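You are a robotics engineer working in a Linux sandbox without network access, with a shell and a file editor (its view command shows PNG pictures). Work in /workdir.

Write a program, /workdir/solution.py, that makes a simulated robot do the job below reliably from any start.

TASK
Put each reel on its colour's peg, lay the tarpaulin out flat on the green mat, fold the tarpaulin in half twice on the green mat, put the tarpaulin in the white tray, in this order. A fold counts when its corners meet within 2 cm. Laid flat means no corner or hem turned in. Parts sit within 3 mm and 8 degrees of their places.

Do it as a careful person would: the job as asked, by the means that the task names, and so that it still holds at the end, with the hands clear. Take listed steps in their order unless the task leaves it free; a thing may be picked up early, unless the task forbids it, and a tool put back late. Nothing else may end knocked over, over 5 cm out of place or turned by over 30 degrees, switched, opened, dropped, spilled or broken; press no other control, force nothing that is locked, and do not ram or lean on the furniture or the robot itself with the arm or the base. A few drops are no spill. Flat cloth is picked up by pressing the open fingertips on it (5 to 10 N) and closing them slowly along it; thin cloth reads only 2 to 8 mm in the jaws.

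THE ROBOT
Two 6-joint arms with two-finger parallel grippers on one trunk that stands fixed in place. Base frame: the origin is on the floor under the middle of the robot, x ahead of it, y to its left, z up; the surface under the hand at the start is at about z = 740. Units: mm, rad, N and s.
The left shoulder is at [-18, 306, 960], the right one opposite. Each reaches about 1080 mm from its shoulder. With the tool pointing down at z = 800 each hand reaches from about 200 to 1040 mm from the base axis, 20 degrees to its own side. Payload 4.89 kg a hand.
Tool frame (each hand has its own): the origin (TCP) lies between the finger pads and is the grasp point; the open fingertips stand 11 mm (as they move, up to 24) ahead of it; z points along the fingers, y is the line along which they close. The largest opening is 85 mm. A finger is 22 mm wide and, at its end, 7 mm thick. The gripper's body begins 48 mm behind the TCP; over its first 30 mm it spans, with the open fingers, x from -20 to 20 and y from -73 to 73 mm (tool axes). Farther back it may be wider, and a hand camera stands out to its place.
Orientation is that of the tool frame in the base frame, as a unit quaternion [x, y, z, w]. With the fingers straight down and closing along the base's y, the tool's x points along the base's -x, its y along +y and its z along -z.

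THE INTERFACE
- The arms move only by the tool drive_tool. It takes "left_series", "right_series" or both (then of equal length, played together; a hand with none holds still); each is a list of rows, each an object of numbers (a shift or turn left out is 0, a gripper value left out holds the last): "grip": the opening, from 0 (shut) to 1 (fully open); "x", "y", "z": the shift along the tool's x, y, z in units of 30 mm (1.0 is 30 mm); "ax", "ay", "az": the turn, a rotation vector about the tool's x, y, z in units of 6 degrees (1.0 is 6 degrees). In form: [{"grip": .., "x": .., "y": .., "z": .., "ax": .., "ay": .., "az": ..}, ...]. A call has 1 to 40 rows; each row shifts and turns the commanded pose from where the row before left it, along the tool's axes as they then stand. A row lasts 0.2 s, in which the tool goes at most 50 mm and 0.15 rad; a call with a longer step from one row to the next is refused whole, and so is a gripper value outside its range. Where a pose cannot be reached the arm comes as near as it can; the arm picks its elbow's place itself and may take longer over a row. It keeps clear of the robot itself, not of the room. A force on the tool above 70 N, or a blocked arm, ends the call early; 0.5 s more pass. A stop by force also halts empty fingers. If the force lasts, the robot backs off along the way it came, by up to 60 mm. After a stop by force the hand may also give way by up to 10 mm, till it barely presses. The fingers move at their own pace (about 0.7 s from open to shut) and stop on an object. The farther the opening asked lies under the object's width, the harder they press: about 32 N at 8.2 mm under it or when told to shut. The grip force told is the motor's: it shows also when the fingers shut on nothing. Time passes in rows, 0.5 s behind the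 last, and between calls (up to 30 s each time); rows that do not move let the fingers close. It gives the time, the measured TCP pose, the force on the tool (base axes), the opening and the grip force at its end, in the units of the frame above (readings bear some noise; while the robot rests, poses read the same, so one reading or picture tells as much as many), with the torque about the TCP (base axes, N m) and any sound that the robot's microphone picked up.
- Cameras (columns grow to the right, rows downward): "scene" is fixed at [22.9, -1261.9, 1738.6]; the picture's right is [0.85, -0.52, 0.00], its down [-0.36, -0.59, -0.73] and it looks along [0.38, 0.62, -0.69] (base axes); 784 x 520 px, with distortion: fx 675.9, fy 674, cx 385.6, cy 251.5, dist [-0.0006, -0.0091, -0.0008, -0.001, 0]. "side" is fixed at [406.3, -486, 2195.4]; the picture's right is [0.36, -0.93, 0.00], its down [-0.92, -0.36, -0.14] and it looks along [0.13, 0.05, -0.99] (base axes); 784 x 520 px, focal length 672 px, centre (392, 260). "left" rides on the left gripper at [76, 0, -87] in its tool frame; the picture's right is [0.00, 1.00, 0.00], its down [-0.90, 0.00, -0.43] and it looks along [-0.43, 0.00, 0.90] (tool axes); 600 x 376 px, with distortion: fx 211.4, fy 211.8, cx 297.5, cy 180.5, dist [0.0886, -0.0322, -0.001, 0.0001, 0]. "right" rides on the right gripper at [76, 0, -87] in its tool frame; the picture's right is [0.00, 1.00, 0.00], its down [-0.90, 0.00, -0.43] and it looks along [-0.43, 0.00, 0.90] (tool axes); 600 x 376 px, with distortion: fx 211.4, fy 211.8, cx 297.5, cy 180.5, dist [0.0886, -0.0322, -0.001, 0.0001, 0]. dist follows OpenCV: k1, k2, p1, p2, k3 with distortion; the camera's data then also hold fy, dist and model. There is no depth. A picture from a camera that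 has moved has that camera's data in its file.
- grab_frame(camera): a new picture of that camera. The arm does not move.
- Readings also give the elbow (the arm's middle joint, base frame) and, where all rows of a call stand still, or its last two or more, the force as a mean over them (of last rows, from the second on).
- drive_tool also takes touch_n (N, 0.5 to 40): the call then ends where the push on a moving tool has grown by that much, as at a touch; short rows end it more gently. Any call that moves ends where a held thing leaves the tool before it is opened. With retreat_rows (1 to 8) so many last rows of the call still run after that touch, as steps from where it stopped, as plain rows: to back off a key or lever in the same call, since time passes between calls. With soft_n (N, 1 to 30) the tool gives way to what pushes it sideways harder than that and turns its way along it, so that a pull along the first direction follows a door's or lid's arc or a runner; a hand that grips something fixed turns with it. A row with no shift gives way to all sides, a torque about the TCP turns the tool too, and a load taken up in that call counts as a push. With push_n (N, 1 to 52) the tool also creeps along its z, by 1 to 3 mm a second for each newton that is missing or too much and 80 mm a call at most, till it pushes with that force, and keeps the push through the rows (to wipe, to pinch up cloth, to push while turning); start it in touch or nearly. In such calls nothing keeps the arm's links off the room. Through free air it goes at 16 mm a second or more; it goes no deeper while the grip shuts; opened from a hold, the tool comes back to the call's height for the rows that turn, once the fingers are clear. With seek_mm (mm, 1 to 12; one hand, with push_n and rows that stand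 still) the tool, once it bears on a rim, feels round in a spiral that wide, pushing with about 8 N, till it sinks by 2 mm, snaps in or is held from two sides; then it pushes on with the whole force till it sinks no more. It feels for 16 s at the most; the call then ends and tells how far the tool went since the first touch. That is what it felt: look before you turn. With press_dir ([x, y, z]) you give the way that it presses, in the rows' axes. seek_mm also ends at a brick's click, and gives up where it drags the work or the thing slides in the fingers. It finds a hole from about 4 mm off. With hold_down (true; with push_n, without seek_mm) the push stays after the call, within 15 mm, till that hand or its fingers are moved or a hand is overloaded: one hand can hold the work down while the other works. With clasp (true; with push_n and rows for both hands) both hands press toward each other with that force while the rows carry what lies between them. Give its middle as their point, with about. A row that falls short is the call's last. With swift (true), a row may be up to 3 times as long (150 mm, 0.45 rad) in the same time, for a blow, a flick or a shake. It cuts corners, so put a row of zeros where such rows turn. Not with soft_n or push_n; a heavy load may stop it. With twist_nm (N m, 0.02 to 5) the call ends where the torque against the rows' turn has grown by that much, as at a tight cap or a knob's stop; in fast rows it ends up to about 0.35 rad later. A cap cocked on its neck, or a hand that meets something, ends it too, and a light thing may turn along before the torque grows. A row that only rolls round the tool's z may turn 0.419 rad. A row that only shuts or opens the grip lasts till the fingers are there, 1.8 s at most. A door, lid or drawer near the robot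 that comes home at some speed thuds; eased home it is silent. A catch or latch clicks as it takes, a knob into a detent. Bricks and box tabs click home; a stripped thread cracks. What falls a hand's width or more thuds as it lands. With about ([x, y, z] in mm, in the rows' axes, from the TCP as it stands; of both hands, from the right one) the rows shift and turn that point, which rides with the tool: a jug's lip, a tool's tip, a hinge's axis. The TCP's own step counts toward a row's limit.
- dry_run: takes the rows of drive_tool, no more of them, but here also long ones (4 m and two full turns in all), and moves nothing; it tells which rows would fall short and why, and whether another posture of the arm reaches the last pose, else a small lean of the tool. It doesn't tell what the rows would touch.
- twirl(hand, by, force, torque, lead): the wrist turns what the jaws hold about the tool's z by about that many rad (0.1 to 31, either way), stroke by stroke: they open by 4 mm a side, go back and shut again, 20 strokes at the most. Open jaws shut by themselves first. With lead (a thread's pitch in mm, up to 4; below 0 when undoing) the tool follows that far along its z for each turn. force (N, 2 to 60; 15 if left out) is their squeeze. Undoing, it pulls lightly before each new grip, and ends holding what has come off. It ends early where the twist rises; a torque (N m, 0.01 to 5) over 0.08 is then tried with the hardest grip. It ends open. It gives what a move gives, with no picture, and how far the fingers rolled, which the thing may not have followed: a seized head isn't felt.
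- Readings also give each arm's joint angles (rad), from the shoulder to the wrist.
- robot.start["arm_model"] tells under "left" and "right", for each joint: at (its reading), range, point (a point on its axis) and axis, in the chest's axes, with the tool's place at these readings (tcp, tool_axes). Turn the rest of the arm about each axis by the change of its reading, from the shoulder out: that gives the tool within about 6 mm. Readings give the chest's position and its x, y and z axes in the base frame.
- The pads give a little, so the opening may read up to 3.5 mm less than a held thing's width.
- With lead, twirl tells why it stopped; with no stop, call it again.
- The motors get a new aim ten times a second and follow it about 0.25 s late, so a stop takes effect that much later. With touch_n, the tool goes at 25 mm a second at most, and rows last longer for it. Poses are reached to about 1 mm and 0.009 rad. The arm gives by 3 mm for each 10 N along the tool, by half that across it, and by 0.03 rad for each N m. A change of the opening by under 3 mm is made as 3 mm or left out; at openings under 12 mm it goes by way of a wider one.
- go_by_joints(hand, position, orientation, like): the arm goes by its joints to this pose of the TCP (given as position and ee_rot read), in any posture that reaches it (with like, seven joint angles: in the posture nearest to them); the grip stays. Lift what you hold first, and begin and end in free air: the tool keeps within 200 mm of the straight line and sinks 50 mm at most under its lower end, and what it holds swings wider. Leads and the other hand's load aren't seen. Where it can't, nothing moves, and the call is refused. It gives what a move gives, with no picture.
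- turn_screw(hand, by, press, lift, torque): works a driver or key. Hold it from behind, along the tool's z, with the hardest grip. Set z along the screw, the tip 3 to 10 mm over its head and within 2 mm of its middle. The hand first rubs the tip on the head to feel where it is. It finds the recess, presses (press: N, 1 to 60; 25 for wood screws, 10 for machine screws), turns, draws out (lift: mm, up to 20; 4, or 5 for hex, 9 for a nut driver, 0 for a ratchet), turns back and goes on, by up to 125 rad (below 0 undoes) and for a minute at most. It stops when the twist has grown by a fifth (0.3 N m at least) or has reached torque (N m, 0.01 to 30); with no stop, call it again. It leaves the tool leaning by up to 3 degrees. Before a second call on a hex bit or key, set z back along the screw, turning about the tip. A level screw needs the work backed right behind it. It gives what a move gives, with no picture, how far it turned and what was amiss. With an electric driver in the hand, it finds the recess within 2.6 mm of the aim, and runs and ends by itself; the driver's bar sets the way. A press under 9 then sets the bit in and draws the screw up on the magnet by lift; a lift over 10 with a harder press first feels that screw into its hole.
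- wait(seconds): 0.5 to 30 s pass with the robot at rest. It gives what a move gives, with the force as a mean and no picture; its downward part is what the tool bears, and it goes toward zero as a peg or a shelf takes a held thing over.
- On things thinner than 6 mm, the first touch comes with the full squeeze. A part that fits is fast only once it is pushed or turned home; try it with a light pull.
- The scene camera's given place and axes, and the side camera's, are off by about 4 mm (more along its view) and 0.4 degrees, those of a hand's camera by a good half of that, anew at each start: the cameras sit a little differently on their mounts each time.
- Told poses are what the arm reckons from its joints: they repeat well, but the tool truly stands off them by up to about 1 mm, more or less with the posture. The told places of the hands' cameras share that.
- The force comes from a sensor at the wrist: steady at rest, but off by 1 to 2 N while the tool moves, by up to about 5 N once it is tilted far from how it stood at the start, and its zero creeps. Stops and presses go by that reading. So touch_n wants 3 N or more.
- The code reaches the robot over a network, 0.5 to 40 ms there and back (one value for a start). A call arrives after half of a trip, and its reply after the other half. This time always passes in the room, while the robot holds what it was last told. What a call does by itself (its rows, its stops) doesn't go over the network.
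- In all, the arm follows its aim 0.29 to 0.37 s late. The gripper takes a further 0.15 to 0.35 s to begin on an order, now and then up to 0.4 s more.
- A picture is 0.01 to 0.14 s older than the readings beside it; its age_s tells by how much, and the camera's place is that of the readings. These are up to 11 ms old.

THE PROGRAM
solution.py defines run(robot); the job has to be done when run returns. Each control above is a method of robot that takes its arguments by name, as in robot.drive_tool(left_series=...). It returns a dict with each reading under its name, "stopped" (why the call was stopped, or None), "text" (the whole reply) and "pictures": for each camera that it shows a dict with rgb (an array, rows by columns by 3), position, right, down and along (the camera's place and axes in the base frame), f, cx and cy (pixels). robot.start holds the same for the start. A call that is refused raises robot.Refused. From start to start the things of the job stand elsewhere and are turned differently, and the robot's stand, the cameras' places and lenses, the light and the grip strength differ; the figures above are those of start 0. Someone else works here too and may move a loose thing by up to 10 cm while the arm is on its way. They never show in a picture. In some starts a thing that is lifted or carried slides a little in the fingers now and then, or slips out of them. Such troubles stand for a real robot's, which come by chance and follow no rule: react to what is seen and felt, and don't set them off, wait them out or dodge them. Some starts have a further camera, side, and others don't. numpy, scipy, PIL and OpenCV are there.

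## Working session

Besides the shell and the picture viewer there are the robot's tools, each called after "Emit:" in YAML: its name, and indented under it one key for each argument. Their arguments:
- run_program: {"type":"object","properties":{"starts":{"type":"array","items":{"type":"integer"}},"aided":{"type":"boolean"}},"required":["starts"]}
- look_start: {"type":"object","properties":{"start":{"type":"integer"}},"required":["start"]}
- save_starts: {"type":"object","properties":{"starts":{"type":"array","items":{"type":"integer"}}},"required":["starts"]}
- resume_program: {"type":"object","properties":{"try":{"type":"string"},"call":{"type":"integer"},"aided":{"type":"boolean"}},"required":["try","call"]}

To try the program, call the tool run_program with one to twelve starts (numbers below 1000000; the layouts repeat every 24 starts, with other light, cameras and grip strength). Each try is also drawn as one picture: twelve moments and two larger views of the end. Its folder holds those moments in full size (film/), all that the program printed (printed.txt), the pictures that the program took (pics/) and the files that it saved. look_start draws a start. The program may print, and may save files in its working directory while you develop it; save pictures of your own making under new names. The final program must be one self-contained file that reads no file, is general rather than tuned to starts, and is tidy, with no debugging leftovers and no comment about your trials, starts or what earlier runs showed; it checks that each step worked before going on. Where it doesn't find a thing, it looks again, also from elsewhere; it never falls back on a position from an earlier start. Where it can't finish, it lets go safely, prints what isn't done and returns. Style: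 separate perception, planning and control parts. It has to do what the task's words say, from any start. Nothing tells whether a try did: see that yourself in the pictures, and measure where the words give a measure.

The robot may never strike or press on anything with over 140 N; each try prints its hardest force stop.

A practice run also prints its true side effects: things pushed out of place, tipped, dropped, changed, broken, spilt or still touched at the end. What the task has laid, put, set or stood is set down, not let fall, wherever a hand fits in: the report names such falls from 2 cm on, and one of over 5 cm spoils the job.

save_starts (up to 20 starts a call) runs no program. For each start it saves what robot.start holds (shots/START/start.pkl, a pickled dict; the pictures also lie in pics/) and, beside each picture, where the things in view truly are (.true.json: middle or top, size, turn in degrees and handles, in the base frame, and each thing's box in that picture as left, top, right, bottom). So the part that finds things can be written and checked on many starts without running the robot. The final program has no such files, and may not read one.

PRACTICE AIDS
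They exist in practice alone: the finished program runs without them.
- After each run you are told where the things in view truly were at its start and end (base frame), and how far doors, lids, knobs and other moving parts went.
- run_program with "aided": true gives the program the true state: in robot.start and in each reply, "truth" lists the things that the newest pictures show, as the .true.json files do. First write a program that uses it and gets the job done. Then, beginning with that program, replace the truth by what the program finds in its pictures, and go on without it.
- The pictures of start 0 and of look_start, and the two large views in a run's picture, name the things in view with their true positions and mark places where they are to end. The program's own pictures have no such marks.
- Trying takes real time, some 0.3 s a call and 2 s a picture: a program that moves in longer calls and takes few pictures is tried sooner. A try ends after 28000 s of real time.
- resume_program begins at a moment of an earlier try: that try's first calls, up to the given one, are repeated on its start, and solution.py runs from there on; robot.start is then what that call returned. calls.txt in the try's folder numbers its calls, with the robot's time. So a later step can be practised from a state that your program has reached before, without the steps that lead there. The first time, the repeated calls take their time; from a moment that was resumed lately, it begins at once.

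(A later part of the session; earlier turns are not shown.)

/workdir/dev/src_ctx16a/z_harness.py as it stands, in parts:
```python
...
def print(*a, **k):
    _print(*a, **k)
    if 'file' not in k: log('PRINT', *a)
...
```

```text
truly, at the start (base frame, mm): red strap reel middle [689.0, 93.0, 755.0], turned 13.0 degrees; yellow strap reel middle [779.0, 223.0, 755.0], turned -94.0 degrees; green strap reel middle [794.0, 128.0, 755.0], turned 144.0 degrees; black strap reel middle [714.0, 148.0, 755.0], turned -67.0 degrees; tarpaulin middle [719.0, 521.0, 741.0], its own corners [[893.0, 642.0, 715.0], [558.0, 648.0, 764.0], [538.0, 392.0, 745.0], [899.0, 396.0, 743.0]], 98% lying open; green mat top [710.0, 190.0, 742.0], turned -90.0 degrees; white tray top [753.0, -145.0, 745.0], turned -90.0 degrees; white tray middle [715.0, -145.0, 758.0], turned -90.0 degrees; spare servo middle [632.0, -305.0, 750.0], turned -82.0 degrees; bearing packet middle [740.0, -305.0, 749.0], turned -96.0 degrees; spares box left front ear middle [625.0, -387.0, 741.0], turned to -0.0 degrees (shut 90.0, open 0.0)
truly, at the end (base frame, mm): red strap reel middle [589.0, -72.0, 758.0], turned 13.0 degrees; yellow strap reel middle [589.0, -120.0, 758.0], turned -95.0 degrees; green strap reel middle [590.0, -170.0, 758.0], turned 143.0 degrees; black strap reel middle [590.0, -219.0, 758.0], turned -68.0 degrees; tarpaulin middle [753.0, -145.0, 753.0], its own corners [[693.0, -58.0, 748.0], [694.0, -65.0, 748.0], [689.0, -65.0, 746.0], [703.0, -67.0, 746.0]], 25% lying open; green mat top [710.0, 190.0, 742.0], turned -90.0 degrees; white tray top [753.0, -145.0, 745.0], turned -90.0 degrees; spare servo middle [632.0, -305.0, 750.0], turned -82.0 degrees; spares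 box left front ear middle [625.0, -387.0, 741.0], turned to -0.0 degrees (shut 90.0, open 0.0); spares box inner wall middle [566.0, -500.0, 741.0], turned to -0.0 degrees (shut 90.0, open 0.0); spares box wall top middle [595.0, -500.0, 741.0], turned to -0.0 degrees (shut 90.0, open 0.0); spares box front wall middle [625.0, -500.0, 741.0], turned to -0.0 degrees (shut 90.0, open 0.0); spares box left side middle [714.0, -387.0, 741.0], turned to -0.0 degrees (shut 90.0, open 0.0); bearing packet middle [740.0, -305.0, 749.0], turned -96.0 degrees; spares box middle [714.0, -500.0, 741.0], turned -90.0 degrees; spares box right front ear middle [625.0, -613.0, 741.0], turned to -0.0 degrees (shut 90.0, open 0.0)
truly, parts that move: spares box left front ear turns from 90 (shut) to 0 (open) degrees: -0 at the start, -0 to -0 on the way, -0 at the end; spares box left side turns from 90 (shut) to 0 (open) degrees: -0 at the start, -0 to -0 on the way, -0 at the end; spares box inner wall turns from 90 (shut) to 0 (open) degrees: -0 at the start, -0 to -0 on the way, -0 at the end; spares box wall top turns from 90 (shut) to 0 (open) degrees: -0 at the start, -0 to -0 on the way, -0 at the end; spares box front wall turns from 90 (shut) to 0 (open) degrees: -0 at the start, -0 to -0 on the way, -0 at the end; spares box left back ear turns from 90 (shut) to 0 (open) degrees: 0 at the start, 0 to 0 on the way, 0 at the end; spares box left lid wing turns from 90 (shut) to 0 (open) degrees: 0 at the start, 0 to 0 on the way, 0 at the end; spares box right front ear turns from 90 (shut) to 0 (open) degrees: -0 at the start, -0 to -0 on the way, -0 at the end
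Done.

start 2435: the program ran to its end; ended at 403 s after 225 calls; force stops 0; side effects: none; picture: runs/068_start2435/film.png
truly, at the start (base frame, mm): red strap reel middle [861.0, 227.0, 755.0], turned 114.0 degrees; yellow strap reel middle [831.0, 55.0, 755.0], turned -160.0 degrees; green strap reel middle [770.0, 235.0, 755.0], turned -39.0 degrees; black strap reel middle [821.0, 147.0, 755.0], turned 113.0 degrees; tarpaulin middle [860.0, 553.0, 741.0], its own corners [[1050.0, 689.0, 740.0], [690.0, 696.0, 736.0], [675.0, 426.0, 744.0], [1036.0, 419.0, 741.0]], 100% lying open; green mat top [810.0, 240.0, 742.0], turned -90.0 degrees; white tray top [853.0, -95.0, 745.0], turned -90.0 degrees; white tray middle [815.0, -95.0, 758.0], turned -90.0 degrees; spare servo middle [732.0, -255.0, 750.0], turned -82.0 degrees; bearing packet middle [840.0, -255.0, 749.0], turned -96.0 degrees; spares box left front ear middle [725.0, -337.0, 741.0], turned to -0.0 degrees (shut 90.0, open 0.0); spares box left side middle [814.0, -337.0, 741.0], turned to -0.0 degrees (shut 90.0, open 0.0); spares box left back ear middle [902.0, -337.0, 741.0], turned to 0.0 degrees (shut 90.0, open 0.0); spares box inner wall middle [666.0, -450.0, 741.0], turned to -0.0 degrees (shut 90.0, open 0.0); spares box wall top middle [695.0, -450.0, 741.0], turned to -0.0 degrees (shut 90.0, open 0.0); spares box front wall middle [725.0, -450.0, 741.0], turned to -0.0 degrees (shut 90.0, open 0.0)
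truly, at the end (base frame, mm): red strap reel middle [691.0, -21.0, 758.0], turned 113.0 degrees; yellow strap reel middle [690.0, -70.0, 758.0], turned -161.0 degrees; green strap reel middle [691.0, -120.0, 758.0], turned -45.0 degrees; black strap reel middle [691.0, -168.0, 758.0], turned 106.0 degrees; tarpaulin middle [855.0, -95.0, 749.0], its own corners [[790.0, -6.0, 751.0], [791.0, -13.0, 750.0], [787.0, -11.0, 748.0], [801.0, -11.0, 746.0]], 26% lying open; green mat top [810.0, 240.0, 742.0], turned -90.0 degrees; white tray top [853.0, -95.0, 745.0], turned -90.0 degrees; spare servo middle [732.0, -255.0, 750.0], turned -82.0 degrees; spares box inner wall middle [666.0, -450.0, 741.0], turned to -0.0 degrees (shut 90.0, open 0.0); spares box left front ear middle [725.0, -337.0, 741.0], turned to -0.0 degrees (shut 90.0, open 0.0); spares box wall top middle [695.0, -450.0, 741.0], turned to -0.0 degrees (shut 90.0, open 0.0); spares box front wall middle [725.0, -450.0, 741.0], turned to -0.0 degrees (shut 90.0, open 0.0)
truly, parts that move: spares box left front ear turns from 90 (shut) to 0 (open) degrees: -0 at the start, -0 to -0 on the way, -0 at the end; spares box left side turns from 90 (shut) to 0 (open) degrees: -0 at the start, -0 to -0 on the way, -0 at the end; spares box left back ear turns from 90 (shut) to 0 (open) degrees: 0 at the start, 0 to 0 on the way, 0 at the end; spares box inner wall turns from 90 (shut) to 0 (open) degrees: -0 at the start, -0 to -0 on the way, -0 at the end; spares box wall top turns from 90 (shut) to 0 (open) degrees: -0 at the start, -0 to -0 on the way, -0 at the end; spares box front wall turns from 90 (shut) to 0 (open) degrees: -0 at the start, -0 to -0 on the way, -0 at the end; spares box left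 lid wing turns from 90 (shut) to 0 (open) degrees: 0 at the start, 0 to 0 on the way, 0 at the end; spares box back wall turns from 90 (shut) to 0 (open) degrees: -0 at the start, -0 to -0 on the way, -0 at the end
The black reel: the fingers missed it.
The black reel: stopped in row 10 (left hand): the held thing left the tool; the commanded pose is now the measured one.
The green reel: stopped in row 8 (left hand): the held thing left the tool; the commanded pose is now the measured one.
The red reel: it did not go down over the peg.
Done.
```

```bash
cd /workdir && tail -32 runs/068_start2431/calls.txt | cut -c1-260; ls runs/068_start2431/pics | tail -22 | tr '\n' ' '
```

```text
79 131.4 s grab_frame
80 135.2 s drive_tool
81 136.4 s drive_tool
82 137.9 s drive_tool
83 139.3 s drive_tool
84 141.0 s drive_tool
85 142.2 s drive_tool
86 145.3 s drive_tool
87 145.3 s grab_frame
88 146.7 s drive_tool
89 146.7 s grab_frame
90 148.2 s drive_tool
91 148.2 s grab_frame
92 149.8 s drive_tool
93 149.8 s grab_frame
94 154.4 s drive_tool
95 155.6 s drive_tool
96 157.1 s drive_tool
97 164.9 s drive_tool
98 166.2 s drive_tool
99 169.2 s drive_tool
100 169.2 s grab_frame
101 170.6 s drive_tool
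102 170.6 s grab_frame
103 173.0 s drive_tool
104 173.0 s grab_frame
105 174.4 s drive_tool
106 174.4 s grab_frame
107 177.2 s drive_tool
108 177.2 s grab_frame
109 179.2 s drive_tool
110 180.0 s drive_tool
096_left.json 096_left.png 098_left.json 098_left.png 108_left.json 108_left.png 110_left.json 110_left.png 112_left.json 112_left.png 114_left.json 114_left.png 123_left.json 123_left.png 125_left.json 125_left.png 127_left.json 127_left.png 130_left.json 130_left.png 132_left.json 132_left.png 
```

View /workdir/runs/068_start2431/film.png

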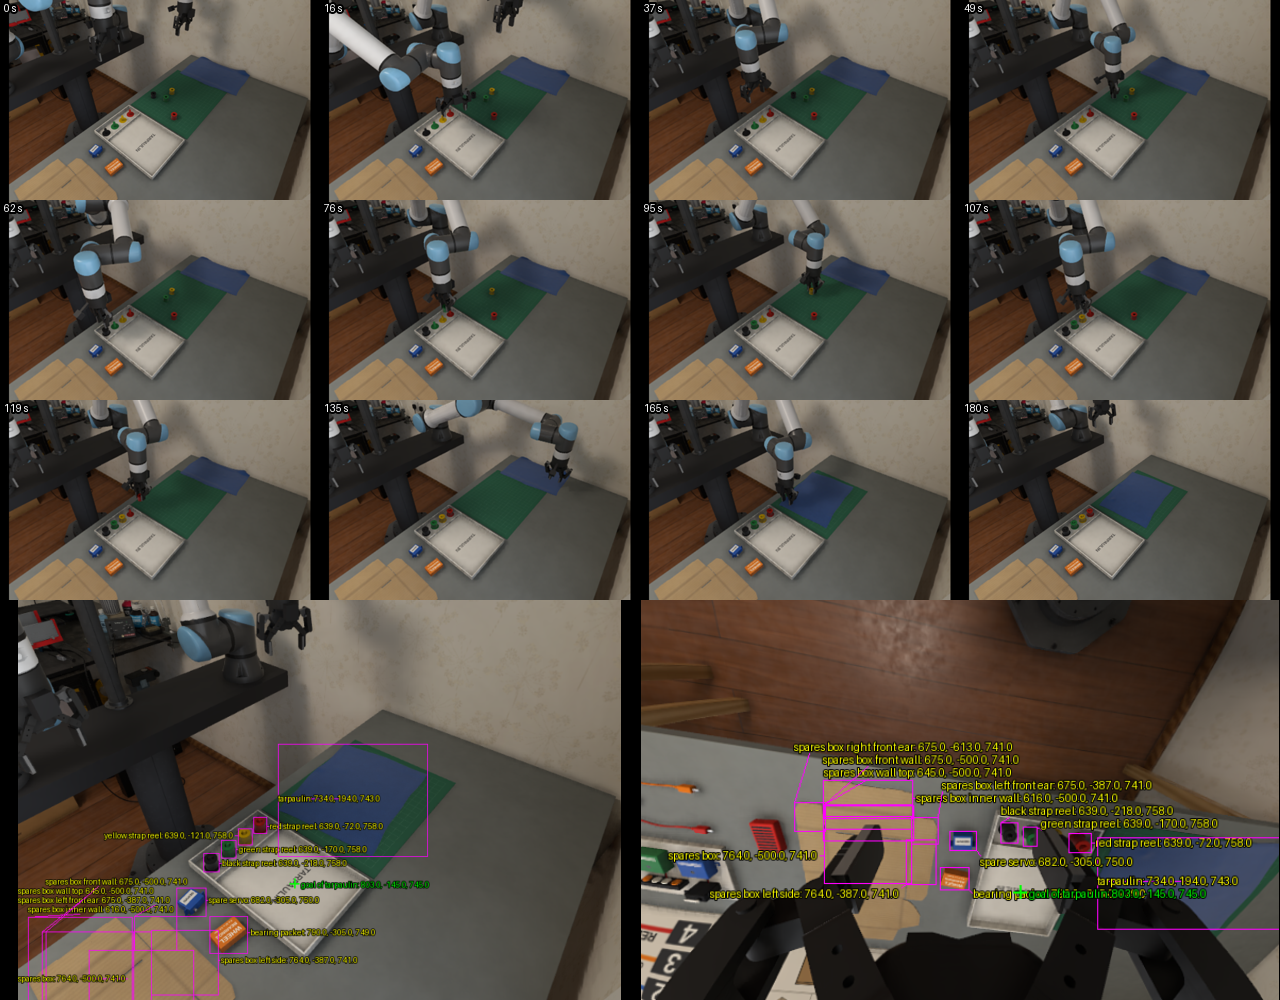

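```bash
cd /workdir && cat dev/mont.py dev/lp.py | head -60; grep -n "def find_sheet" -A75 dev/src/b_perception.py; grep -n "def plan_pull" -A50 dev/src/c_planning.py
```

```text
#!/usr/bin/env python3
import sys,glob,os,cv2,numpy as np
# mont.py run cols width idx... (indices into the sorted picture list, negative from the end)
d=glob.glob(f'/workdir/runs/{sys.argv[1]}*')[0]; cols=int(sys.argv[2]); w=int(sys.argv[3])
fs=sorted(glob.glob(d+'/pics/*.png'),key=lambda f:int(os.path.basename(f).split('_')[0]))
ims=[]
for i in sys.argv[4:]:
    f=next((g for g in fs if int(os.path.basename(g).split('_')[0])==int(i[1:])),None) if i[0]=='n' else fs[int(i)]; im=cv2.imread(f)
    if os.environ.get('C'): x,y,a,b=map(int,os.environ['C'].split(',')); im=im[y:b,x:a]
    h=ims[0].shape[0] if ims else int(w*im.shape[0]/im.shape[1])
    im=cv2.resize(im,(w,h),interpolation=cv2.INTER_CUBIC); cv2.putText(im,os.path.basename(f)[:-4],(4,14),0,0.45,(0,0,255),1); ims.append(im)
while len(ims)%cols: ims.append(ims[0]*0)
cv2.imwrite('/workdir/dev/o.jpg',np.vstack([np.hstack(ims[i:i+cols]) for i in range(0,len(ims),cols)]),[1,90])
import sys,pickle,json,glob,time,os
exec(''.join(open(f).read() for f in sorted(glob.glob('/workdir/dev/src/[a-e]_*.py'))))
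np.set_printoptions(precision=2,suppress=True,linewidth=200)
def pic(f):
    f=f.replace('.png',''); d=json.load(open(f+'.json')); d['rgb']=cv2.imread(f+'.png')[:,:,::-1].copy()
    return View(f.split('_')[-1],d)
def show(ims,cols=None,name='dev/o.jpg'):
    ims=[np.uint8(np.clip(i if i.ndim==3 else np.repeat(i[...,None],3,2),0,1)*255)[:,:,::-1] for i in map(np.float32,ims)]
    h=max(i.shape[0] for i in ims); w=max(i.shape[1] for i in ims)
    ims=[cv2.copyMakeBorder(i,0,h-i.shape[0]+2,0,w-i.shape[1]+2,0) for i in ims]; cols=cols or len(ims)
    while len(ims)%cols: ims.append(np.zeros_like(ims[0]))
    cv2.imwrite('/workdir/'+name,np.vstack([np.hstack(ims[i:i+cols]) for i in range(0,len(ims),cols)]),[1,92])
344:def find_sheet(view, expected, z):
345-    """The tarpaulin near the expected rectangle, with its axes named as those of that rectangle."""
346-    top = TopView(view, expected.grown(170), z)
347-    patches = top.blobs(top.mask('blue'), 6000, gap=5, speck=0)
348-    if not patches:
349-        return None
350-    outline = patches[0].outline
351-    rect = Rect.around(outline).facing(expected.u)
352-    corners = np.array([corner_of(outline, heading(rect.angle + (2 * k - 3) * math.pi / 4)) for k in range(4)])
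353-    return sheet_with(corners, outline)
354-
355-
356-def sheet_with(corners, outline):
357-    along_u = (corners[1] + corners[2] - corners[0] - corners[3]) / 2
358-    along_v = (corners[2] + corners[3] - corners[0] - corners[1]) / 2
359-    rect = Rect(corners.mean(0), bearing(along_u - left_of(along_v)), (length(along_u), length(along_v)))
360-    return Sheet(rect, corners, outline)
361-
362-
363-def straightened(sheet, lengths):
364-    """The sheet as it would lie if its near hem did not droop, with the right and the left side of these lengths."""
365-    corners = sheet.corners.copy()
366-    for near, far, side in zip((0, 3), (1, 2), lengths):
367-        corners[near] = corners[far] + unit(corners[near] - corners[far]) * side
368-    return sheet_with(corners, sheet.outline)
369-
370-
371-def sheet_facing(sheet, direction):
372-    """The same sheet, with its axes and corners renamed so that u is nearest to direction."""
373-    rect = sheet.rect.facing(direction)
374-    quarters = round((rect.angle - sheet.rect.angle) / (math.pi / 2))
375-    return sheet._replace(rect=rect, corners=np.roll(sheet.corners, -quarters, axis=0))
376-
377-
378-def find_corner(view, guess, outward):
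379-    """The corner of the tarpaulin that lies near guess beside the shut fingers, or None."""
380-    top = TopView(view.past_fingertips(), Rect(guess, 0.0, (130, 130)), guess[2], 0.7)
381-    patches = top.blobs(top.mask('blue'), 500, gap=3, speck=0)
382-    corner = corner_of(patches[0].outline, outward) if patches else None
383-    return corner if patches and apart(corner, guess) < 45 else None
384-
385-
386-def find_crease(view, held, side):
387-    """Where along u the cloth that hangs from the fingertips at held will crease, seen at this side; or None."""
388-    top = TopView(view.past_fingertips(), Rect(held.at(-70, 0), held.angle, (220, 140)), MAT_Z + 8, 0.7)
389-    patches = top.blobs(top.mask('blue'), 500, gap=3, speck=0)
390-    beside = [ahead for patch in patches[:1] for ahead, aside in held.local(patch.outline) if 0 < side * aside < 15]
391-    return min(beside) + BULGE if beside else None
392-
393-
300:def plan_pull(space, now, goal):
301-    """One hand presses near the sheet's rim and draws it toward goal; cloth that is pushed or twisted rucks up."""
302-    start = space.mat.local(now.corners())
303-    low = np.minimum(start.min(0), -space.mat.size / 2 - (45, 15))
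304-    high = np.maximum(start.max(0), space.mat.size / 2 + (150, 60))
305-
306-    def misfit(legs, spot, goal):
307-        corners = np.array([stage.corners() for stage in trailing(now, spot, legs)[2::3]])
308-        local = space.mat.local(corners)
309-        beyond = np.maximum(local - high, low - local).clip(0)
310-        strain = np.sqrt(legs[1::2] + 1) * (0.1 + 0.25 * legs[::2] ** 2)
311-        return np.concatenate([(corners[-1] - goal.corners()).ravel() / 2, beyond.ravel(), strain])
312-
313-    options = []
314-    for shares, flip in itertools.product(itertools.product((-1, 0, 1), repeat=2), (-math.pi, 0, math.pi)):
315-        turned = Rect(goal.centre, goal.angle + flip, now.size)
316-        if any(shares) and abs(turned.angle - now.angle) < 2.2:
317-            spot = (now.size / 2 - SLIDE_INSET) * shares
318-            fit = least_squares(misfit, [0, 5] * 3, bounds=([-1.35, 0] * 3, [1.35, 400] * 3), x_scale=[1, 200] * 3,
319-                                args=(spot, turned), max_nfev=20)
320-            options.append((fit.cost, spot, [now] + trailing(now, spot, fit.x)))
321-    plans = []
322-    for cost, spot, stages in sorted(options, key=lambda option: option[0])[:8]:
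323-        for hand in HANDS:
324-            paths = _press_paths(space, hand, [stage.at(*spot) for stage in stages], [stage.angle for stage in stages])
325-            plans += [(cost + 100 * lean, SlidePlan({hand: poses}, stages[-1])) for lean, poses in paths[:1]]
326-    return cheapest(plans)
327-
328-
329-def slack(corners, size):
330-    """How much each side falls short of its length, as [axis][side]."""
331-    return np.array([[size[0] - apart(corners[0], corners[1]), size[0] - apart(corners[3], corners[2])],
332-                     [size[1] - apart(corners[0], corners[3]), size[1] - apart(corners[1], corners[2])]])
333-
334-
335-def plan_stretch(space, sheet, size, axis):
336-    """Two hands press near opposite hems and draw the slack out of the sheet, along the side that has most."""
337-    first, second = slack(sheet.corners, size)[axis].clip(0.1)
338-    ends = sheet.corners[[[0, 3], [1, 2]] if axis == 0 else [[0, 1], [3, 2]]]
339-    for share in np.clip(1.5 * (second - first) / (second + first), -1, 1) * np.array([1, 0.6, 0.3, 0]):
340-        weight = 0.5 + share * (0.5 - SLIDE_INSET / size[1 - axis])
341-        hems = [at_height((1 - weight) * one + weight * other, 0) for one, other in ends]
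342-        outward = unit(hems[1] - hems[0])
343-        travel = max(0.0, size[axis] - apart(*hems)) / 2 + 3
344-        lines = [[hem + side * outward * distance for distance in (-SLIDE_INSET + 6, -SLIDE_INSET + 6 + travel)]
345-                 for hem, side in zip(hems, (-1, 1))]
346-        pairs = [(left[0] + right[0], left[1], right[1]) for order in (lines, lines[::-1])
347-                 for left, right in itertools.product(*(_press_paths(space, hand, line, [sheet.rect.angle] * 2)
348-                                                        for hand, line in zip(HANDS, order)))]
349-        for _, *paths in sorted(pairs, key=lambda pair: pair[0]):
350-            if all(space.gap(dict(zip(HANDS, poses))) > 15 for poses in zip(*paths)):
```

```bash
cd /workdir && python3 - <<'EOF'
import cv2,numpy as np
d='runs/068_start2431/pics/'
ims=[cv2.imread(d+f'{k:03d}_left.png') for k in (98,108,110,112,114,123,125,127,130)]
for im,k in zip(ims,(98,108,110,112,114,123,125,127,130)): cv2.putText(im,str(k),(5,20),0,.7,(0,0,255),2)
o=np.vstack([np.hstack(ims[i:i+3]) for i in (0,3,6)])
cv2.imwrite('dev/o.jpg',cv2.resize(o,None,fx=.85,fy=.85))
EOF
grep -n -i "stop\|force" runs/068_start2431/calls.txt | head; ls runs/068_start2431
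```

```text
calls.txt
film
film.png
pics
printed.txt
solution.py
```

View /workdir/dev/o.jpg

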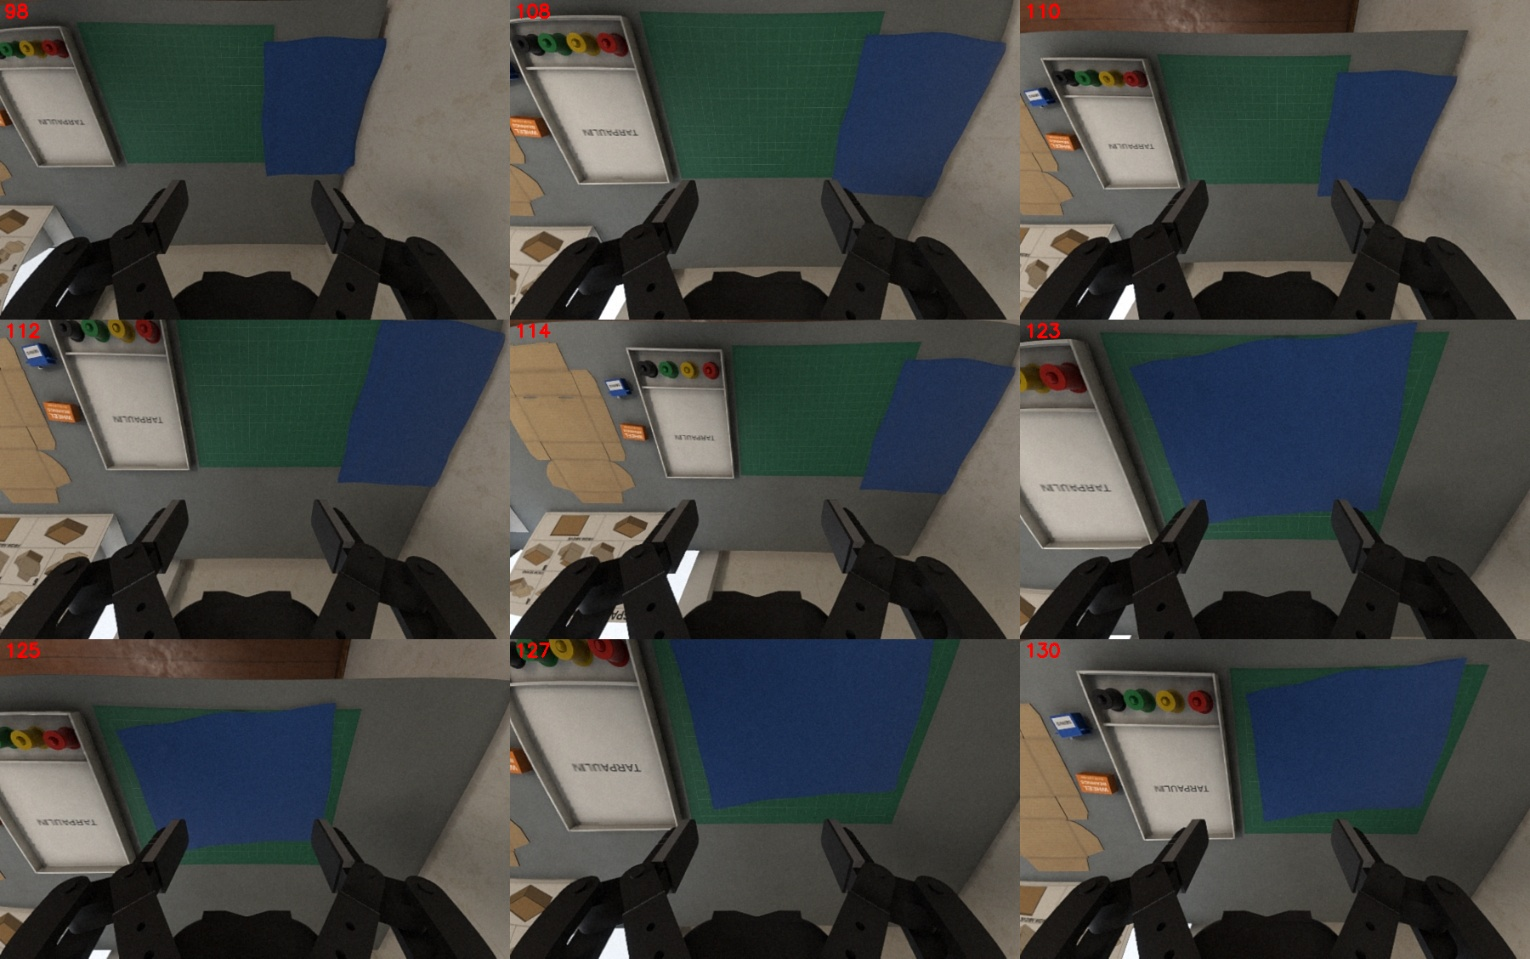

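```bash
cd /workdir && cat dev/src/z_harness.py | cut -c1-220; sed -n 1,110p dev/src/b_perception.py; ls runs/068_start2431/film
```

```text
# ---------------------------------------------------------------- dev harness
import time as _time, traceback as _tb, pickle as _pk
np.set_printoptions(precision=1, suppress=True, linewidth=200)
_STARTS = [(555,-81),(559,399),(459,456),(562,486),(453,476),(442,472),(488,478),(481,432),(565,346),(635,371),(571,491),(631,499),(443,407),(504,473),(480,364),(618,452),(569,317),(485,430),(555,294),(427,363),(548,463)
def log(*a):
    with open('log.txt', 'a') as f: print(*a, file=f)
class _Robot:
    def __init__(s, r):
        s.r = r; s.start = r.start; s.Refused = r.Refused; s.truth = r.start.get('truth'); s.n = 0; s.t0 = _time.time(); s.clock = 0
    def __getattr__(s, k):
        f = getattr(s.r, k)
        def call(**kw):
            s.n += 1
            r = f(**kw)
            s.clock = r.get('clock', s.clock)
            if r.get('truth'): s.truth = r['truth']
            hs = [h for h in HANDS if f'{h}_series' in kw]
            if k == 'dry_run': log('  dry', r['text'][:150].replace('\n', ' | ')); s.n -= 1
            elif k == 'grab_frame': log(f'  #{s.n} grab {kw["camera"]}')
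            else: log(f'  #{s.n} t{s.clock} r{_time.time()-s.t0:.0f} {len(kw[hs[0]+"_series"]) if hs else k} rows', {a: b for a, b in kw.items() if 'series' not in a}, *[(h[0], r[h+'_position'], r[h+'_force'], r[h+'_open
            return r
        return call
    def thing(s, name):
        return next((t for t in s.truth or [] if t['name'] == name), None)
def _tarp(R, tag):
    t = R.thing('tarpaulin')
    if not t: return
    c = np.array(t['own_corners'])
    g = {f'{i}{j}': (c[i]-c[j]).round().astype(int).tolist() for i in range(4) for j in range(i+1, 4) if np.linalg.norm(c[i]-c[j]) < 100}
    log('TARP', tag, c.astype(int).tolist(), 'top', t['top_z'], 'open', t['lies_open'], g, 'MAX', round(max([np.linalg.norm(v) for v in g.values()] + [0]), 1))
def _after(cls, name, fn):
    old = getattr(cls, name)
    def new(self, *a, **k):
        r = old(self, *a, **k); fn(self, r, *a, **k); return r
    setattr(cls, name, new)
def _before(cls, name, fn):
    old = getattr(cls, name)
    def new(self, *a, **k):
        fn(self, *a, **k); return old(self, *a, **k)
    setattr(cls, name, new)
def _rect(r): return f'[{r.centre[:2]} {math.degrees(r.angle):.1f} {r.size}]'
def _m(job, r, exp):
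    log('SHEET', job.folds_done, _rect(job.sheet.rect), 'exp', _rect(exp), job.sheet.corners[:, :2].round().astype(int).tolist())
    _tarp(job.rig.robot, f'f{job.folds_done}')
_after(Job, 'measure', _m)
_after(Job, 'survey', lambda j, r: log('SURVEY mat', _rect(j.space.mat), 'limit', round(j.space.limit), 'bay', _rect(j.tray.bay), 'tray', _rect(j.tray.outline), {k: v[:2] for k, v in j.reels.items()}))
_after(Job, 'calibrate', lambda j, r, h: log('CALIB', h, j.rig.mounts.get(h), {k: v[:2] for k, v in j.pegs.items()}))
def _tk(rig, hand, pose, opening=None, spare=None):
    t = [x['centre'] for x in rig.robot.truth or [] if 'reel' in x['name'] and apart(x['centre'], pose.p) < 20]
    log('TAKE', hand, pose.p, np.degrees(yaw_and_lean(pose.R)[0]).round(), 'true', t)
_before(Rig, 'take_reel', _tk)
_after(Rig, 'seat_reel', lambda rig, r, hand, pose: log('SEAT', r, pose.p, rig.pose(hand).p - pose.p))
_before(Rig, 'slide', lambda rig, p, opening=0: log('SLIDE', {h: (q[0].p[:2], q[-1].p[:2]) for h, q in p.paths.items()}, _rect(p.result)))
def _pn(rig, r, p):
    log('PINCH', r, {h: (p.spots[h][:2], round(math.degrees(yaw_and_lean(p.axes[h])[0])), (yaw_and_lean(p.axes[h])[1][:2]*10).round(), rig.opening(h), rig.tips(h) - p.spots[h]) for h in p.spots}, 'dir', round(math.degree
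    rig.last_plan = p
_after(Rig, 'pinch', _pn)
WATCH = False
def _true_gaps(rig, plan):
    t = rig.robot.thing('tarpaulin')
    if not t: return None
    c = np.array(t['own_corners'], float)
    tips = {h: rig.tips(h) for h in HANDS}
    along = unit(at_height(tips['left'] - tips['right'], 0)); d = left_of(along) * math.copysign(1, left_of(along) @ plan.direction)
    return [((x - tips['right']) @ along, (x - tips['right']) @ d, x[2] - MAT_Z) for x in c]
def _cg(job, r, plan):
    tg = _true_gaps(job.rig, plan)
    log('TENT', job.folds_done, 'seen', None if r is None else r.round(1).tolist(), 'true', None if tg is None else np.array(tg).round(1).tolist(), 'span', round(apart(job.rig.tips('left'), job.rig.tips('right')), 1), 'o
_after(Job, 'corner_gaps', _cg)
_before(Job, 'rescue', lambda j, c, sq, up: log('RESCUE', c, _rect(sq), up))
_after(Rig, 'press', lambda rig, r, poses, o, f: log('PRESS', o, f, {h[0]: (rig.force(h), (rig.pose(h).R.T @ rig.readings[h + '_torque'] * 1000).round(), round(rig.tips(h)[2] - MAT_Z, 1), round(1000 * rig.pose(h).R[2, 1]
_after(Rig, 'tauten', lambda rig, r, spots: log('TAUT', length(r['left']), rig.force('left'), rig.force('right')))
_co = Job.corner_offset
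def _co2(j, plan, side):
    r = _co(j, plan, side); log('OFFS', side, r and r[0], 'other', r and round(r[1], 1), 'flap', round(flap(j.sheet, plan.grasp), 1), 'lean', plan.stations[-1].lean); return r
Job.corner_offset = _co2
_after(Rig, 'take_hem', lambda rig, r, plan, n: log('HOLD', r, {k: np.round(v, 1) for k, v in plan.grips.items()}, 'open', [rig.opening(h) for h in HANDS]))
_before(Job, 'fold_again', lambda j: log('SHIFT', j.lower_shift, j.open_side))
_print = print
def print(*a, **k):
    _print(*a, **k)
    if 'file' not in k: log('PRINT', *a)
_run = run
def run(robot):
    k = min(range(24), key=lambda i: apart(_STARTS[i], robot.start['left_position']))
    v = variant(k); globals().update(v)
    log('LAYOUT', k, v, _time.strftime('%H:%M:%S'))
    R = _Robot(robot)
    try: (globals().get('experiment') or _run)(R)
    except Exception: log('CRASH', _tb.format_exc()); _print('CRASH')
    log('END', _time.strftime('%H:%M:%S'), R.clock)
# ======================================================================
# Perception
# ======================================================================

Blob = namedtuple('Blob', 'centre area outline')
Tray = namedtuple('Tray', 'outline bay')
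Sheet = namedtuple('Sheet', 'rect corners outline')


def greenness(rgb):
    return (rgb[..., 1] - np.maximum(rgb[..., 0], rgb[..., 2])) / rgb.max(-1)


class View:
    """One picture with the geometry of its camera."""

    def __init__(self, camera, picture):
        self.rgb = np.asarray(picture['rgb'], np.float32) / 255
        self.position = np.array(picture['position'], float)
        self.axes = np.array([picture['right'], picture['down'], picture['along']], float)
        self.matrix = np.array([[picture['f'], 0, picture['cx']],
                                [0, picture.get('fy', picture['f']), picture['cy']],
                                [0, 0, 1]], float)
        self.distortion = np.array(picture.get('dist', np.zeros(5)), float)
        self.finger_slope = 0.12 if camera in HANDS else math.inf
        coarse = cv2.resize(self.rgb, None, fx=0.25, fy=0.25, interpolation=cv2.INTER_AREA) + 1e-3
        mat = coarse[greenness(coarse) > 0.12]
        self.mat_brightness = float(np.percentile(mat[:, 1], 65)) if len(mat) > 400 else 0.31
        self.mat_greenness = float(np.median(greenness(mat))) if len(mat) > 400 else 0.28

    def remounted(self, mount):
        """This view with its camera shifted (mm) and turned (mrad) along its own axes."""
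        view = copy.copy(self)
        view.position = self.position + mount[:3] @ self.axes
        view.axes = turn(mount[3:] / 1000) @ self.axes
        return view

    def past_fingertips(self):
        """This view, for things that are known to show between or beside the fingers."""
        view = copy.copy(self)
        view.finger_slope = 0.5
        return view

    def project(self, points):
        """Pixels of the points, and whether each is in the picture and clear of the fingers."""
        local = (points - self.position) @ self.axes.T
        depth = np.maximum(local[..., 2], 1e-3)
        x, y = np.clip(local[..., 0] / depth, -2, 2), np.clip(local[..., 1] / depth, -2, 2)
        k1, k2, p1, p2, k3 = self.distortion
        r2 = x * x + y * y
        radial = 1 + r2 * (k1 + r2 * (k2 + r2 * k3))
        bent = np.stack([x * radial + 2 * p1 * x * y + p2 * (r2 + 2 * x * x),
                         y * radial + 2 * p2 * x * y + p1 * (r2 + 2 * y * y)], -1)
        pixels = bent * self.matrix.diagonal()[:2] + self.matrix[:2, 2]
        inside = np.all((pixels > 1) & (pixels < np.array(self.rgb.shape[1::-1]) - 2), -1)
        return pixels, inside & (r2 < 2.4) & (y < self.finger_slope)

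    def sample(self, points):
        """Colours at a grid of points, and whether each point is seen."""
        pixels, seen = self.project(points)
        colours = cv2.remap(self.rgb, np.float32(pixels), None, cv2.INTER_CUBIC)
        return np.clip(colours, 1e-3, 1), seen

    def on_plane(self, pixels, z):
        flat = cv2.undistortPointsIter(np.float64(pixels).reshape(-1, 1, 2), self.matrix, self.distortion,
                                       None, None, (cv2.TERM_CRITERIA_COUNT, 20, 0)).reshape(-1, 2)
        rays = np.column_stack([flat, np.ones(len(flat))]) @ self.axes
        return self.position + rays * ((z - self.position[2]) / rays[:, 2])[:, None]


class TopView:
    """A view laid out on a level plane, in cells of step mm."""

    def __init__(self, view, area, z, step=1.0):
        a, b = (np.arange(-half, half, step) for half in area.size / 2)
        self.area, self.z, self.step, self.eye = area, z, step, view.position
        self.mat_greenness = view.mat_greenness
        self.points = area.at(a[:, None, None], b[None, :, None], z)
        colours, self.seen = view.sample(self.points)
        self.rgb = cv2.GaussianBlur(colours, (0, 0), 0.8) / view.mat_brightness

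    def mask(self, colour):
        red, green, blue = np.moveaxis(self.rgb, -1, 0)
        bright = self.rgb.max(-1)
        saturation = 1 - self.rgb.min(-1) / bright
        if colour == 'green':
            found = (greenness(self.rgb) > 0.12) & (green - red > 0.27 * bright) & (bright > 0.3)
        elif colour == 'vivid green':
            found = (greenness(self.rgb) > self.mat_greenness + 0.1) & (bright > 0.45)
        elif colour == 'blue':
            found = (blue - green > 0.11 * bright) & (blue - red > np.where(bright < 2.2, 0.2, 0.42) * bright)
        elif colour == 'red':
            found = red - np.maximum(green, blue) > 0.5 * bright
        elif colour == 'yellow':
            found = (np.minimum(red, green) - blue > 0.42 * bright) & (red > 0.85 * green)
        elif colour == 'deep black':
            found = (bright < 0.48) & ((saturation < 0.33) | (bright < 0.2))
        else:
            found = (bright < 0.68) & (saturation < 0.33)
        return found & self.seen

    def columns(self, columns):
        """The cells in which upright cylinders, each (place, radius, top), show."""
        covered = np.zeros(self.seen.shape, np.uint8)
        for place, radius, top in columns:
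            for z in np.arange(TRAY_FLOOR_Z, top + 1, 2.0):
                scale = (self.eye[2] - self.z) / (self.eye[2] - z)
                cell = (self.area.local(self.eye + scale * (place - self.eye)) + self.area.size / 2) / self.step
                cv2.circle(covered, (round(cell[1]), round(cell[0])), round(radius * scale / self.step), 1, -1)
        return covered > 0
00_0s.png
01_16s.png
02_37s.png
03_49s.png
04_62s.png
05_76s.png
06_95s.png
07_107s.png
08_119s.png
09_135s.png
10_165s.png
11_180s.png
```

```bash
cd /workdir && cat > solution.py <<'EOF'
def run(robot):
    print(robot.start['text'][:1500])
    robot.grab_frame(camera='scene'); robot.grab_frame(camera='left')
EOF
```

```text
(no output)
```

Emit:
resume_program:
  try: "068_start2431"
  call: 84

```text
start 2431: the program ran to its end; ended at 141 s after 2 calls; force stops 1, the hardest at 89 N; side effects: tarp is still touched; picture: runs/069_start2431/film.png
truly, at the start (base frame, mm): red strap reel middle [814.0, 46.0, 755.0], turned 126.0 degrees; yellow strap reel middle [698.0, 188.0, 755.0], turned 93.0 degrees; green strap reel middle [709.0, 120.0, 755.0], turned 126.0 degrees; black strap reel middle [641.0, 100.0, 755.0], turned -12.0 degrees; tarpaulin middle [796.0, 516.0, 741.0], its own corners [[959.0, 640.0, 723.0], [620.0, 648.0, 740.0], [621.0, 378.0, 744.0], [980.0, 396.0, 741.0]], 100% lying open; green mat top [760.0, 190.0, 742.0], turned -90.0 degrees; white tray top [803.0, -145.0, 745.0], turned -90.0 degrees; white tray middle [765.0, -145.0, 758.0], turned -90.0 degrees; spare servo middle [682.0, -305.0, 750.0], turned -82.0 degrees; bearing packet middle [790.0, -305.0, 749.0], turned -96.0 degrees; spares box left front ear middle [675.0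, -387.0, 741.0], turned to -0.0 degrees (shut 90.0, open 0.0)
truly, at the end (base frame, mm): red strap reel middle [639.0, -72.0, 758.0], turned 125.0 degrees; yellow strap reel middle [639.0, -121.0, 758.0], turned 93.0 degrees; green strap reel middle [639.0, -170.0, 758.0], turned 126.0 degrees; black strap reel middle [639.0, -218.0, 758.0], turned 17.0 degrees; tarpaulin middle [806.0, 504.0, 741.0], its own corners [[993.0, 636.0, 740.0], [636.0, 646.0, 736.0], [623.0, 377.0, 744.0], [977.0, 370.0, 741.0]], 100% lying open; green mat top [760.0, 190.0, 742.0], turned -90.0 degrees; white tray top [803.0, -145.0, 745.0], turned -90.0 degrees; spare servo middle [682.0, -305.0, 750.0], turned -82.0 degrees; spares box inner wall middle [616.0, -500.0, 741.0], turned to -0.0 degrees (shut 90.0, open 0.0); spares box left front ear middle [675.0, -387.0, 741.0], turned to -0.0 degrees (shut 90.0, open 0.0); spares box wall top middle [645.0, -500.0, 741.0], turned to -0.0 degrees (shut 90.0, open 0.0); spares box front wall middle [675.0, -500.0, 741.0], turned to -0.0 degrees (shut 90.0, open 0.0); spares box left side middle [764.0, -387.0, 741.0], turned to -0.0 degrees (shut 90.0, open 0.0); bearing packet middle [790.0, -305.0, 749.0], turned -96.0 degrees; spares box middle [764.0, -500.0, 741.0], turned -90.0 degrees; spares box right front ear middle [675.0, -613.0, 741.0], turned to -0.0 degrees (shut 90.0, open 0.0)
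truly, parts that move: spares box left front ear turns from 90 (shut) to 0 (open) degrees: -0 at the start, -0 to -0 on the way, -0 at the end; spares box left side turns from 90 (shut) to 0 (open) degrees: -0 at the start, -0 to -0 on the way, -0 at the end; spares box inner wall turns from 90 (shut) to 0 (open) degrees: -0 at the start, -0 to -0 on the way, -0 at the end; spares box wall top turns from 90 (shut) to 0 (open) degrees: -0 at the start, -0 to -0 on the way, -0 at the end; spares box front wall turns from 90 (shut) to 0 (open) degrees: -0 at the start, -0 to -0 on the way, -0 at the end; spares box left back ear turns from 90 (shut) to 0 (open) degrees: 0 at the start, 0 to 0 on the way, 0 at the end; spares box left lid wing turns from 90 (shut) to 0 (open) degrees: 0 at the start, 0 to 0 on the way, 0 at the end; spares box right front ear turns from 90 (shut) to 0 (open) degrees: -0 at the start, -0 to -0 on the way, -0 at the end
clock: 141.0
left_position: [943.2, 399.1, 765.7]
left_ee_rot: [-0.648, 0.749, 0.099, 0.097]
left_force: [-0.5, -1.1, 1.7]
left_torque: [-0.01, -0.06, -0.04]
left_opening: 42.0
left_grasp_force: 0.2
left_joint angles: [-0.054, 1.213, 0.0, 0.653, 1.897, 1.847, 1.368]
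left_elbow: [458.1, 433.9, 1108.9]
right_position: [464.4, -352.1, 1039.6]
right_ee_rot: [-0.086, 0.996, 0.001, -0.004]
right_force: [0.4, 0.0, -0.1]
right_torque: [0.02, 0.06, -0.01]
right_opening: 85.0
right_grasp_force: 0.0
right_joint angles: [-0.166, -0.216, 0.0, 2.026, 1.801, 1.569, -0.339]
right_elbow: [-28.9, -398.0, 1375.1]
left joints allow a turn about the tool's z of: [4.363, -1.571]
chest position: [-0.2, -0.6, 960.0]
chest axes: [[1.0, -0.0009, 0.0001], [0.0009, 1.0, 0.0001], [-0.0001, -0.0001, 1.0]]
stops so far: 1, the hardest at 89 N
stopped in row 6 (left hand): the force on the tool passed its limit at 89 N (the readings are from after the stop); the commanded pose is now the measured one
```

Emit:
resume_program:
  try: "068_start2431"
  call: 83

```text
start 2431: the program ran to its end; ended at 139 s after 2 calls; force stops 0; side effects: tarp is still touched; picture: runs/070_start2431/film.png
truly, at the start (base frame, mm): red strap reel middle [814.0, 46.0, 755.0], turned 126.0 degrees; yellow strap reel middle [698.0, 188.0, 755.0], turned 93.0 degrees; green strap reel middle [709.0, 120.0, 755.0], turned 126.0 degrees; black strap reel middle [641.0, 100.0, 755.0], turned -12.0 degrees; tarpaulin middle [796.0, 516.0, 741.0], its own corners [[959.0, 640.0, 723.0], [620.0, 648.0, 740.0], [621.0, 378.0, 744.0], [980.0, 396.0, 741.0]], 100% lying open; green mat top [760.0, 190.0, 742.0], turned -90.0 degrees; white tray top [803.0, -145.0, 745.0], turned -90.0 degrees; white tray middle [765.0, -145.0, 758.0], turned -90.0 degrees; spare servo middle [682.0, -305.0, 750.0], turned -82.0 degrees; bearing packet middle [790.0, -305.0, 749.0], turned -96.0 degrees; spares box left front ear middle [675.0, -387.0, 741.0], turned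 to -0.0 degrees (shut 90.0, open 0.0)
truly, at the end (base frame, mm): red strap reel middle [639.0, -72.0, 758.0], turned 125.0 degrees; yellow strap reel middle [639.0, -121.0, 758.0], turned 93.0 degrees; green strap reel middle [639.0, -170.0, 758.0], turned 126.0 degrees; black strap reel middle [639.0, -218.0, 758.0], turned 17.0 degrees; tarpaulin middle [796.0, 516.0, 741.0], its own corners [[959.0, 640.0, 722.0], [620.0, 648.0, 740.0], [621.0, 378.0, 744.0], [980.0, 396.0, 741.0]], 100% lying open; green mat top [760.0, 190.0, 742.0], turned -90.0 degrees; white tray top [803.0, -145.0, 745.0], turned -90.0 degrees; spare servo middle [682.0, -305.0, 750.0], turned -82.0 degrees; spares box inner wall middle [616.0, -500.0, 741.0], turned to -0.0 degrees (shut 90.0, open 0.0); spares box left front ear middle [675.0, -387.0, 741.0], turned to -0.0 degrees (shut 90.0, open 0.0); spares box wall top middle [645.0, -500.0, 741.0], turned to -0.0 degrees (shut 90.0, open 0.0); spares box front wall middle [675.0, -500.0, 741.0], turned to -0.0 degrees (shut 90.0, open 0.0); spares box left side middle [764.0, -387.0, 741.0], turned to -0.0 degrees (shut 90.0, open 0.0); bearing packet middle [790.0, -305.0, 749.0], turned -96.0 degrees; spares box middle [764.0, -500.0, 741.0], turned -90.0 degrees; spares box right front ear middle [675.0, -613.0, 741.0], turned to -0.0 degrees (shut 90.0, open 0.0)
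truly, parts that move: spares box left front ear turns from 90 (shut) to 0 (open) degrees: -0 at the start, -0 to -0 on the way, -0 at the end; spares box left side turns from 90 (shut) to 0 (open) degrees: -0 at the start, -0 to -0 on the way, -0 at the end; spares box inner wall turns from 90 (shut) to 0 (open) degrees: -0 at the start, -0 to -0 on the way, -0 at the end; spares box wall top turns from 90 (shut) to 0 (open) degrees: -0 at the start, -0 to -0 on the way, -0 at the end; spares box front wall turns from 90 (shut) to 0 (open) degrees: -0 at the start, -0 to -0 on the way, -0 at the end; spares box left back ear turns from 90 (shut) to 0 (open) degrees: 0 at the start, 0 to 0 on the way, 0 at the end; spares box left lid wing turns from 90 (shut) to 0 (open) degrees: 0 at the start, 0 to 0 on the way, 0 at the end; spares box right front ear turns from 90 (shut) to 0 (open) degrees: -0 at the start, -0 to -0 on the way, -0 at the end
clock: 139.3
left_position: [938.6, 422.8, 765.2]
left_ee_rot: [0.718, -0.689, -0.068, -0.068]
left_force: [-0.3, -0.1, 4.4]
left_mean force: [-0.37, -0.09, 4.65]
left_torque: [-0.05, -0.04, 0.02]
left_opening: 42.0
left_grasp_force: 0.2
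left_joint angles: [-0.103, 1.197, 0.0, 0.668, 1.881, 1.763, 1.508]
left_elbow: [454.1, 454.0, 1114.9]
right_position: [464.9, -350.8, 1039.8]
right_ee_rot: [-0.087, 0.996, 0.001, -0.004]
right_force: [-0.4, -0.5, 0.0]
right_mean force: [-0.29, -0.32, 0.15]
right_torque: [0.07, -0.07, -0.02]
right_opening: 85.0
right_grasp_force: 0.0
right_joint angles: [-0.164, -0.215, 0.0, 2.025, 1.801, 1.569, -0.339]
right_elbow: [-28.0, -398.1, 1375.1]
left joints allow a turn about the tool's z of: [4.538, -1.396]
chest position: [-0.2, -0.3, 960.0]
chest axes: [[1.0, 0.0, 0.0001], [0.0, 1.0, 0.0001], [-0.0001, -0.0001, 1.0]]
```

Emit:
resume_program:
  try: "068_start2431"
  call: 82

```text
start 2431: the program ran to its end; ended at 138 s after 2 calls; force stops 0; side effects: tarp is still touched; picture: runs/071_start2431/film.png
truly, at the start (base frame, mm): red strap reel middle [814.0, 46.0, 755.0], turned 126.0 degrees; yellow strap reel middle [698.0, 188.0, 755.0], turned 93.0 degrees; green strap reel middle [709.0, 120.0, 755.0], turned 126.0 degrees; black strap reel middle [641.0, 100.0, 755.0], turned -12.0 degrees; tarpaulin middle [796.0, 516.0, 741.0], its own corners [[959.0, 640.0, 723.0], [620.0, 648.0, 740.0], [621.0, 378.0, 744.0], [980.0, 396.0, 741.0]], 100% lying open; green mat top [760.0, 190.0, 742.0], turned -90.0 degrees; white tray top [803.0, -145.0, 745.0], turned -90.0 degrees; white tray middle [765.0, -145.0, 758.0], turned -90.0 degrees; spare servo middle [682.0, -305.0, 750.0], turned -82.0 degrees; bearing packet middle [790.0, -305.0, 749.0], turned -96.0 degrees; spares box left front ear middle [675.0, -387.0, 741.0], turned to -0.0 degrees (shut 90.0, open 0.0)
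truly, at the end (base frame, mm): red strap reel middle [639.0, -72.0, 758.0], turned 125.0 degrees; yellow strap reel middle [639.0, -121.0, 758.0], turned 93.0 degrees; green strap reel middle [639.0, -170.0, 758.0], turned 126.0 degrees; black strap reel middle [639.0, -218.0, 758.0], turned 17.0 degrees; tarpaulin middle [796.0, 516.0, 741.0], its own corners [[959.0, 640.0, 722.0], [620.0, 648.0, 740.0], [621.0, 378.0, 744.0], [980.0, 396.0, 741.0]], 100% lying open; green mat top [760.0, 190.0, 742.0], turned -90.0 degrees; white tray top [803.0, -145.0, 745.0], turned -90.0 degrees; spare servo middle [682.0, -305.0, 750.0], turned -82.0 degrees; spares box inner wall middle [616.0, -500.0, 741.0], turned to -0.0 degrees (shut 90.0, open 0.0); spares box left front ear middle [675.0, -387.0, 741.0], turned to -0.0 degrees (shut 90.0, open 0.0); spares box wall top middle [645.0, -500.0, 741.0], turned to -0.0 degrees (shut 90.0, open 0.0); spares box front wall middle [675.0, -500.0, 741.0], turned to -0.0 degrees (shut 90.0, open 0.0); spares box left side middle [764.0, -387.0, 741.0], turned to -0.0 degrees (shut 90.0, open 0.0); bearing packet middle [790.0, -305.0, 749.0], turned -96.0 degrees; spares box middle [764.0, -500.0, 741.0], turned -90.0 degrees; spares box right front ear middle [675.0, -613.0, 741.0], turned to -0.0 degrees (shut 90.0, open 0.0)
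truly, parts that move: spares box left front ear turns from 90 (shut) to 0 (open) degrees: -0 at the start, -0 to -0 on the way, -0 at the end; spares box left side turns from 90 (shut) to 0 (open) degrees: -0 at the start, -0 to -0 on the way, -0 at the end; spares box inner wall turns from 90 (shut) to 0 (open) degrees: -0 at the start, -0 to -0 on the way, -0 at the end; spares box wall top turns from 90 (shut) to 0 (open) degrees: -0 at the start, -0 to -0 on the way, -0 at the end; spares box front wall turns from 90 (shut) to 0 (open) degrees: -0 at the start, -0 to -0 on the way, -0 at the end; spares box left back ear turns from 90 (shut) to 0 (open) degrees: 0 at the start, 0 to 0 on the way, 0 at the end; spares box left lid wing turns from 90 (shut) to 0 (open) degrees: 0 at the start, 0 to 0 on the way, 0 at the end; spares box right front ear turns from 90 (shut) to 0 (open) degrees: -0 at the start, -0 to -0 on the way, -0 at the end
clock: 137.9
left_position: [938.7, 422.7, 765.2]
left_ee_rot: [0.718, -0.689, -0.069, -0.068]
left_force: [-0.4, 0.1, 2.8]
left_mean force: [-0.26, 0.09, 0.92]
left_torque: [-0.05, -0.02, 0.03]
left_opening: 42.0
left_grasp_force: 0.3
left_joint angles: [-0.103, 1.197, 0.0, 0.668, 1.88, 1.765, 1.508]
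left_elbow: [454.1, 454.0, 1114.9]
right_position: [464.9, -350.8, 1039.8]
right_ee_rot: [-0.087, 0.996, 0.001, -0.004]
right_force: [-0.2, -0.4, 0.3]
right_mean force: [-0.26, -0.34, 0.12]
right_torque: [0.05, -0.03, 0.0]
right_opening: 85.0
right_grasp_force: 0.0
right_joint angles: [-0.164, -0.215, 0.0, 2.025, 1.801, 1.569, -0.339]
right_elbow: [-28.0, -398.1, 1375.1]
left joints allow a turn about the tool's z of: [4.538, -1.396]
chest position: [-0.2, -0.3, 960.0]
chest axes: [[1.0, 0.0, 0.0001], [0.0, 1.0, 0.0], [-0.0001, 0.0, 1.0]]
```

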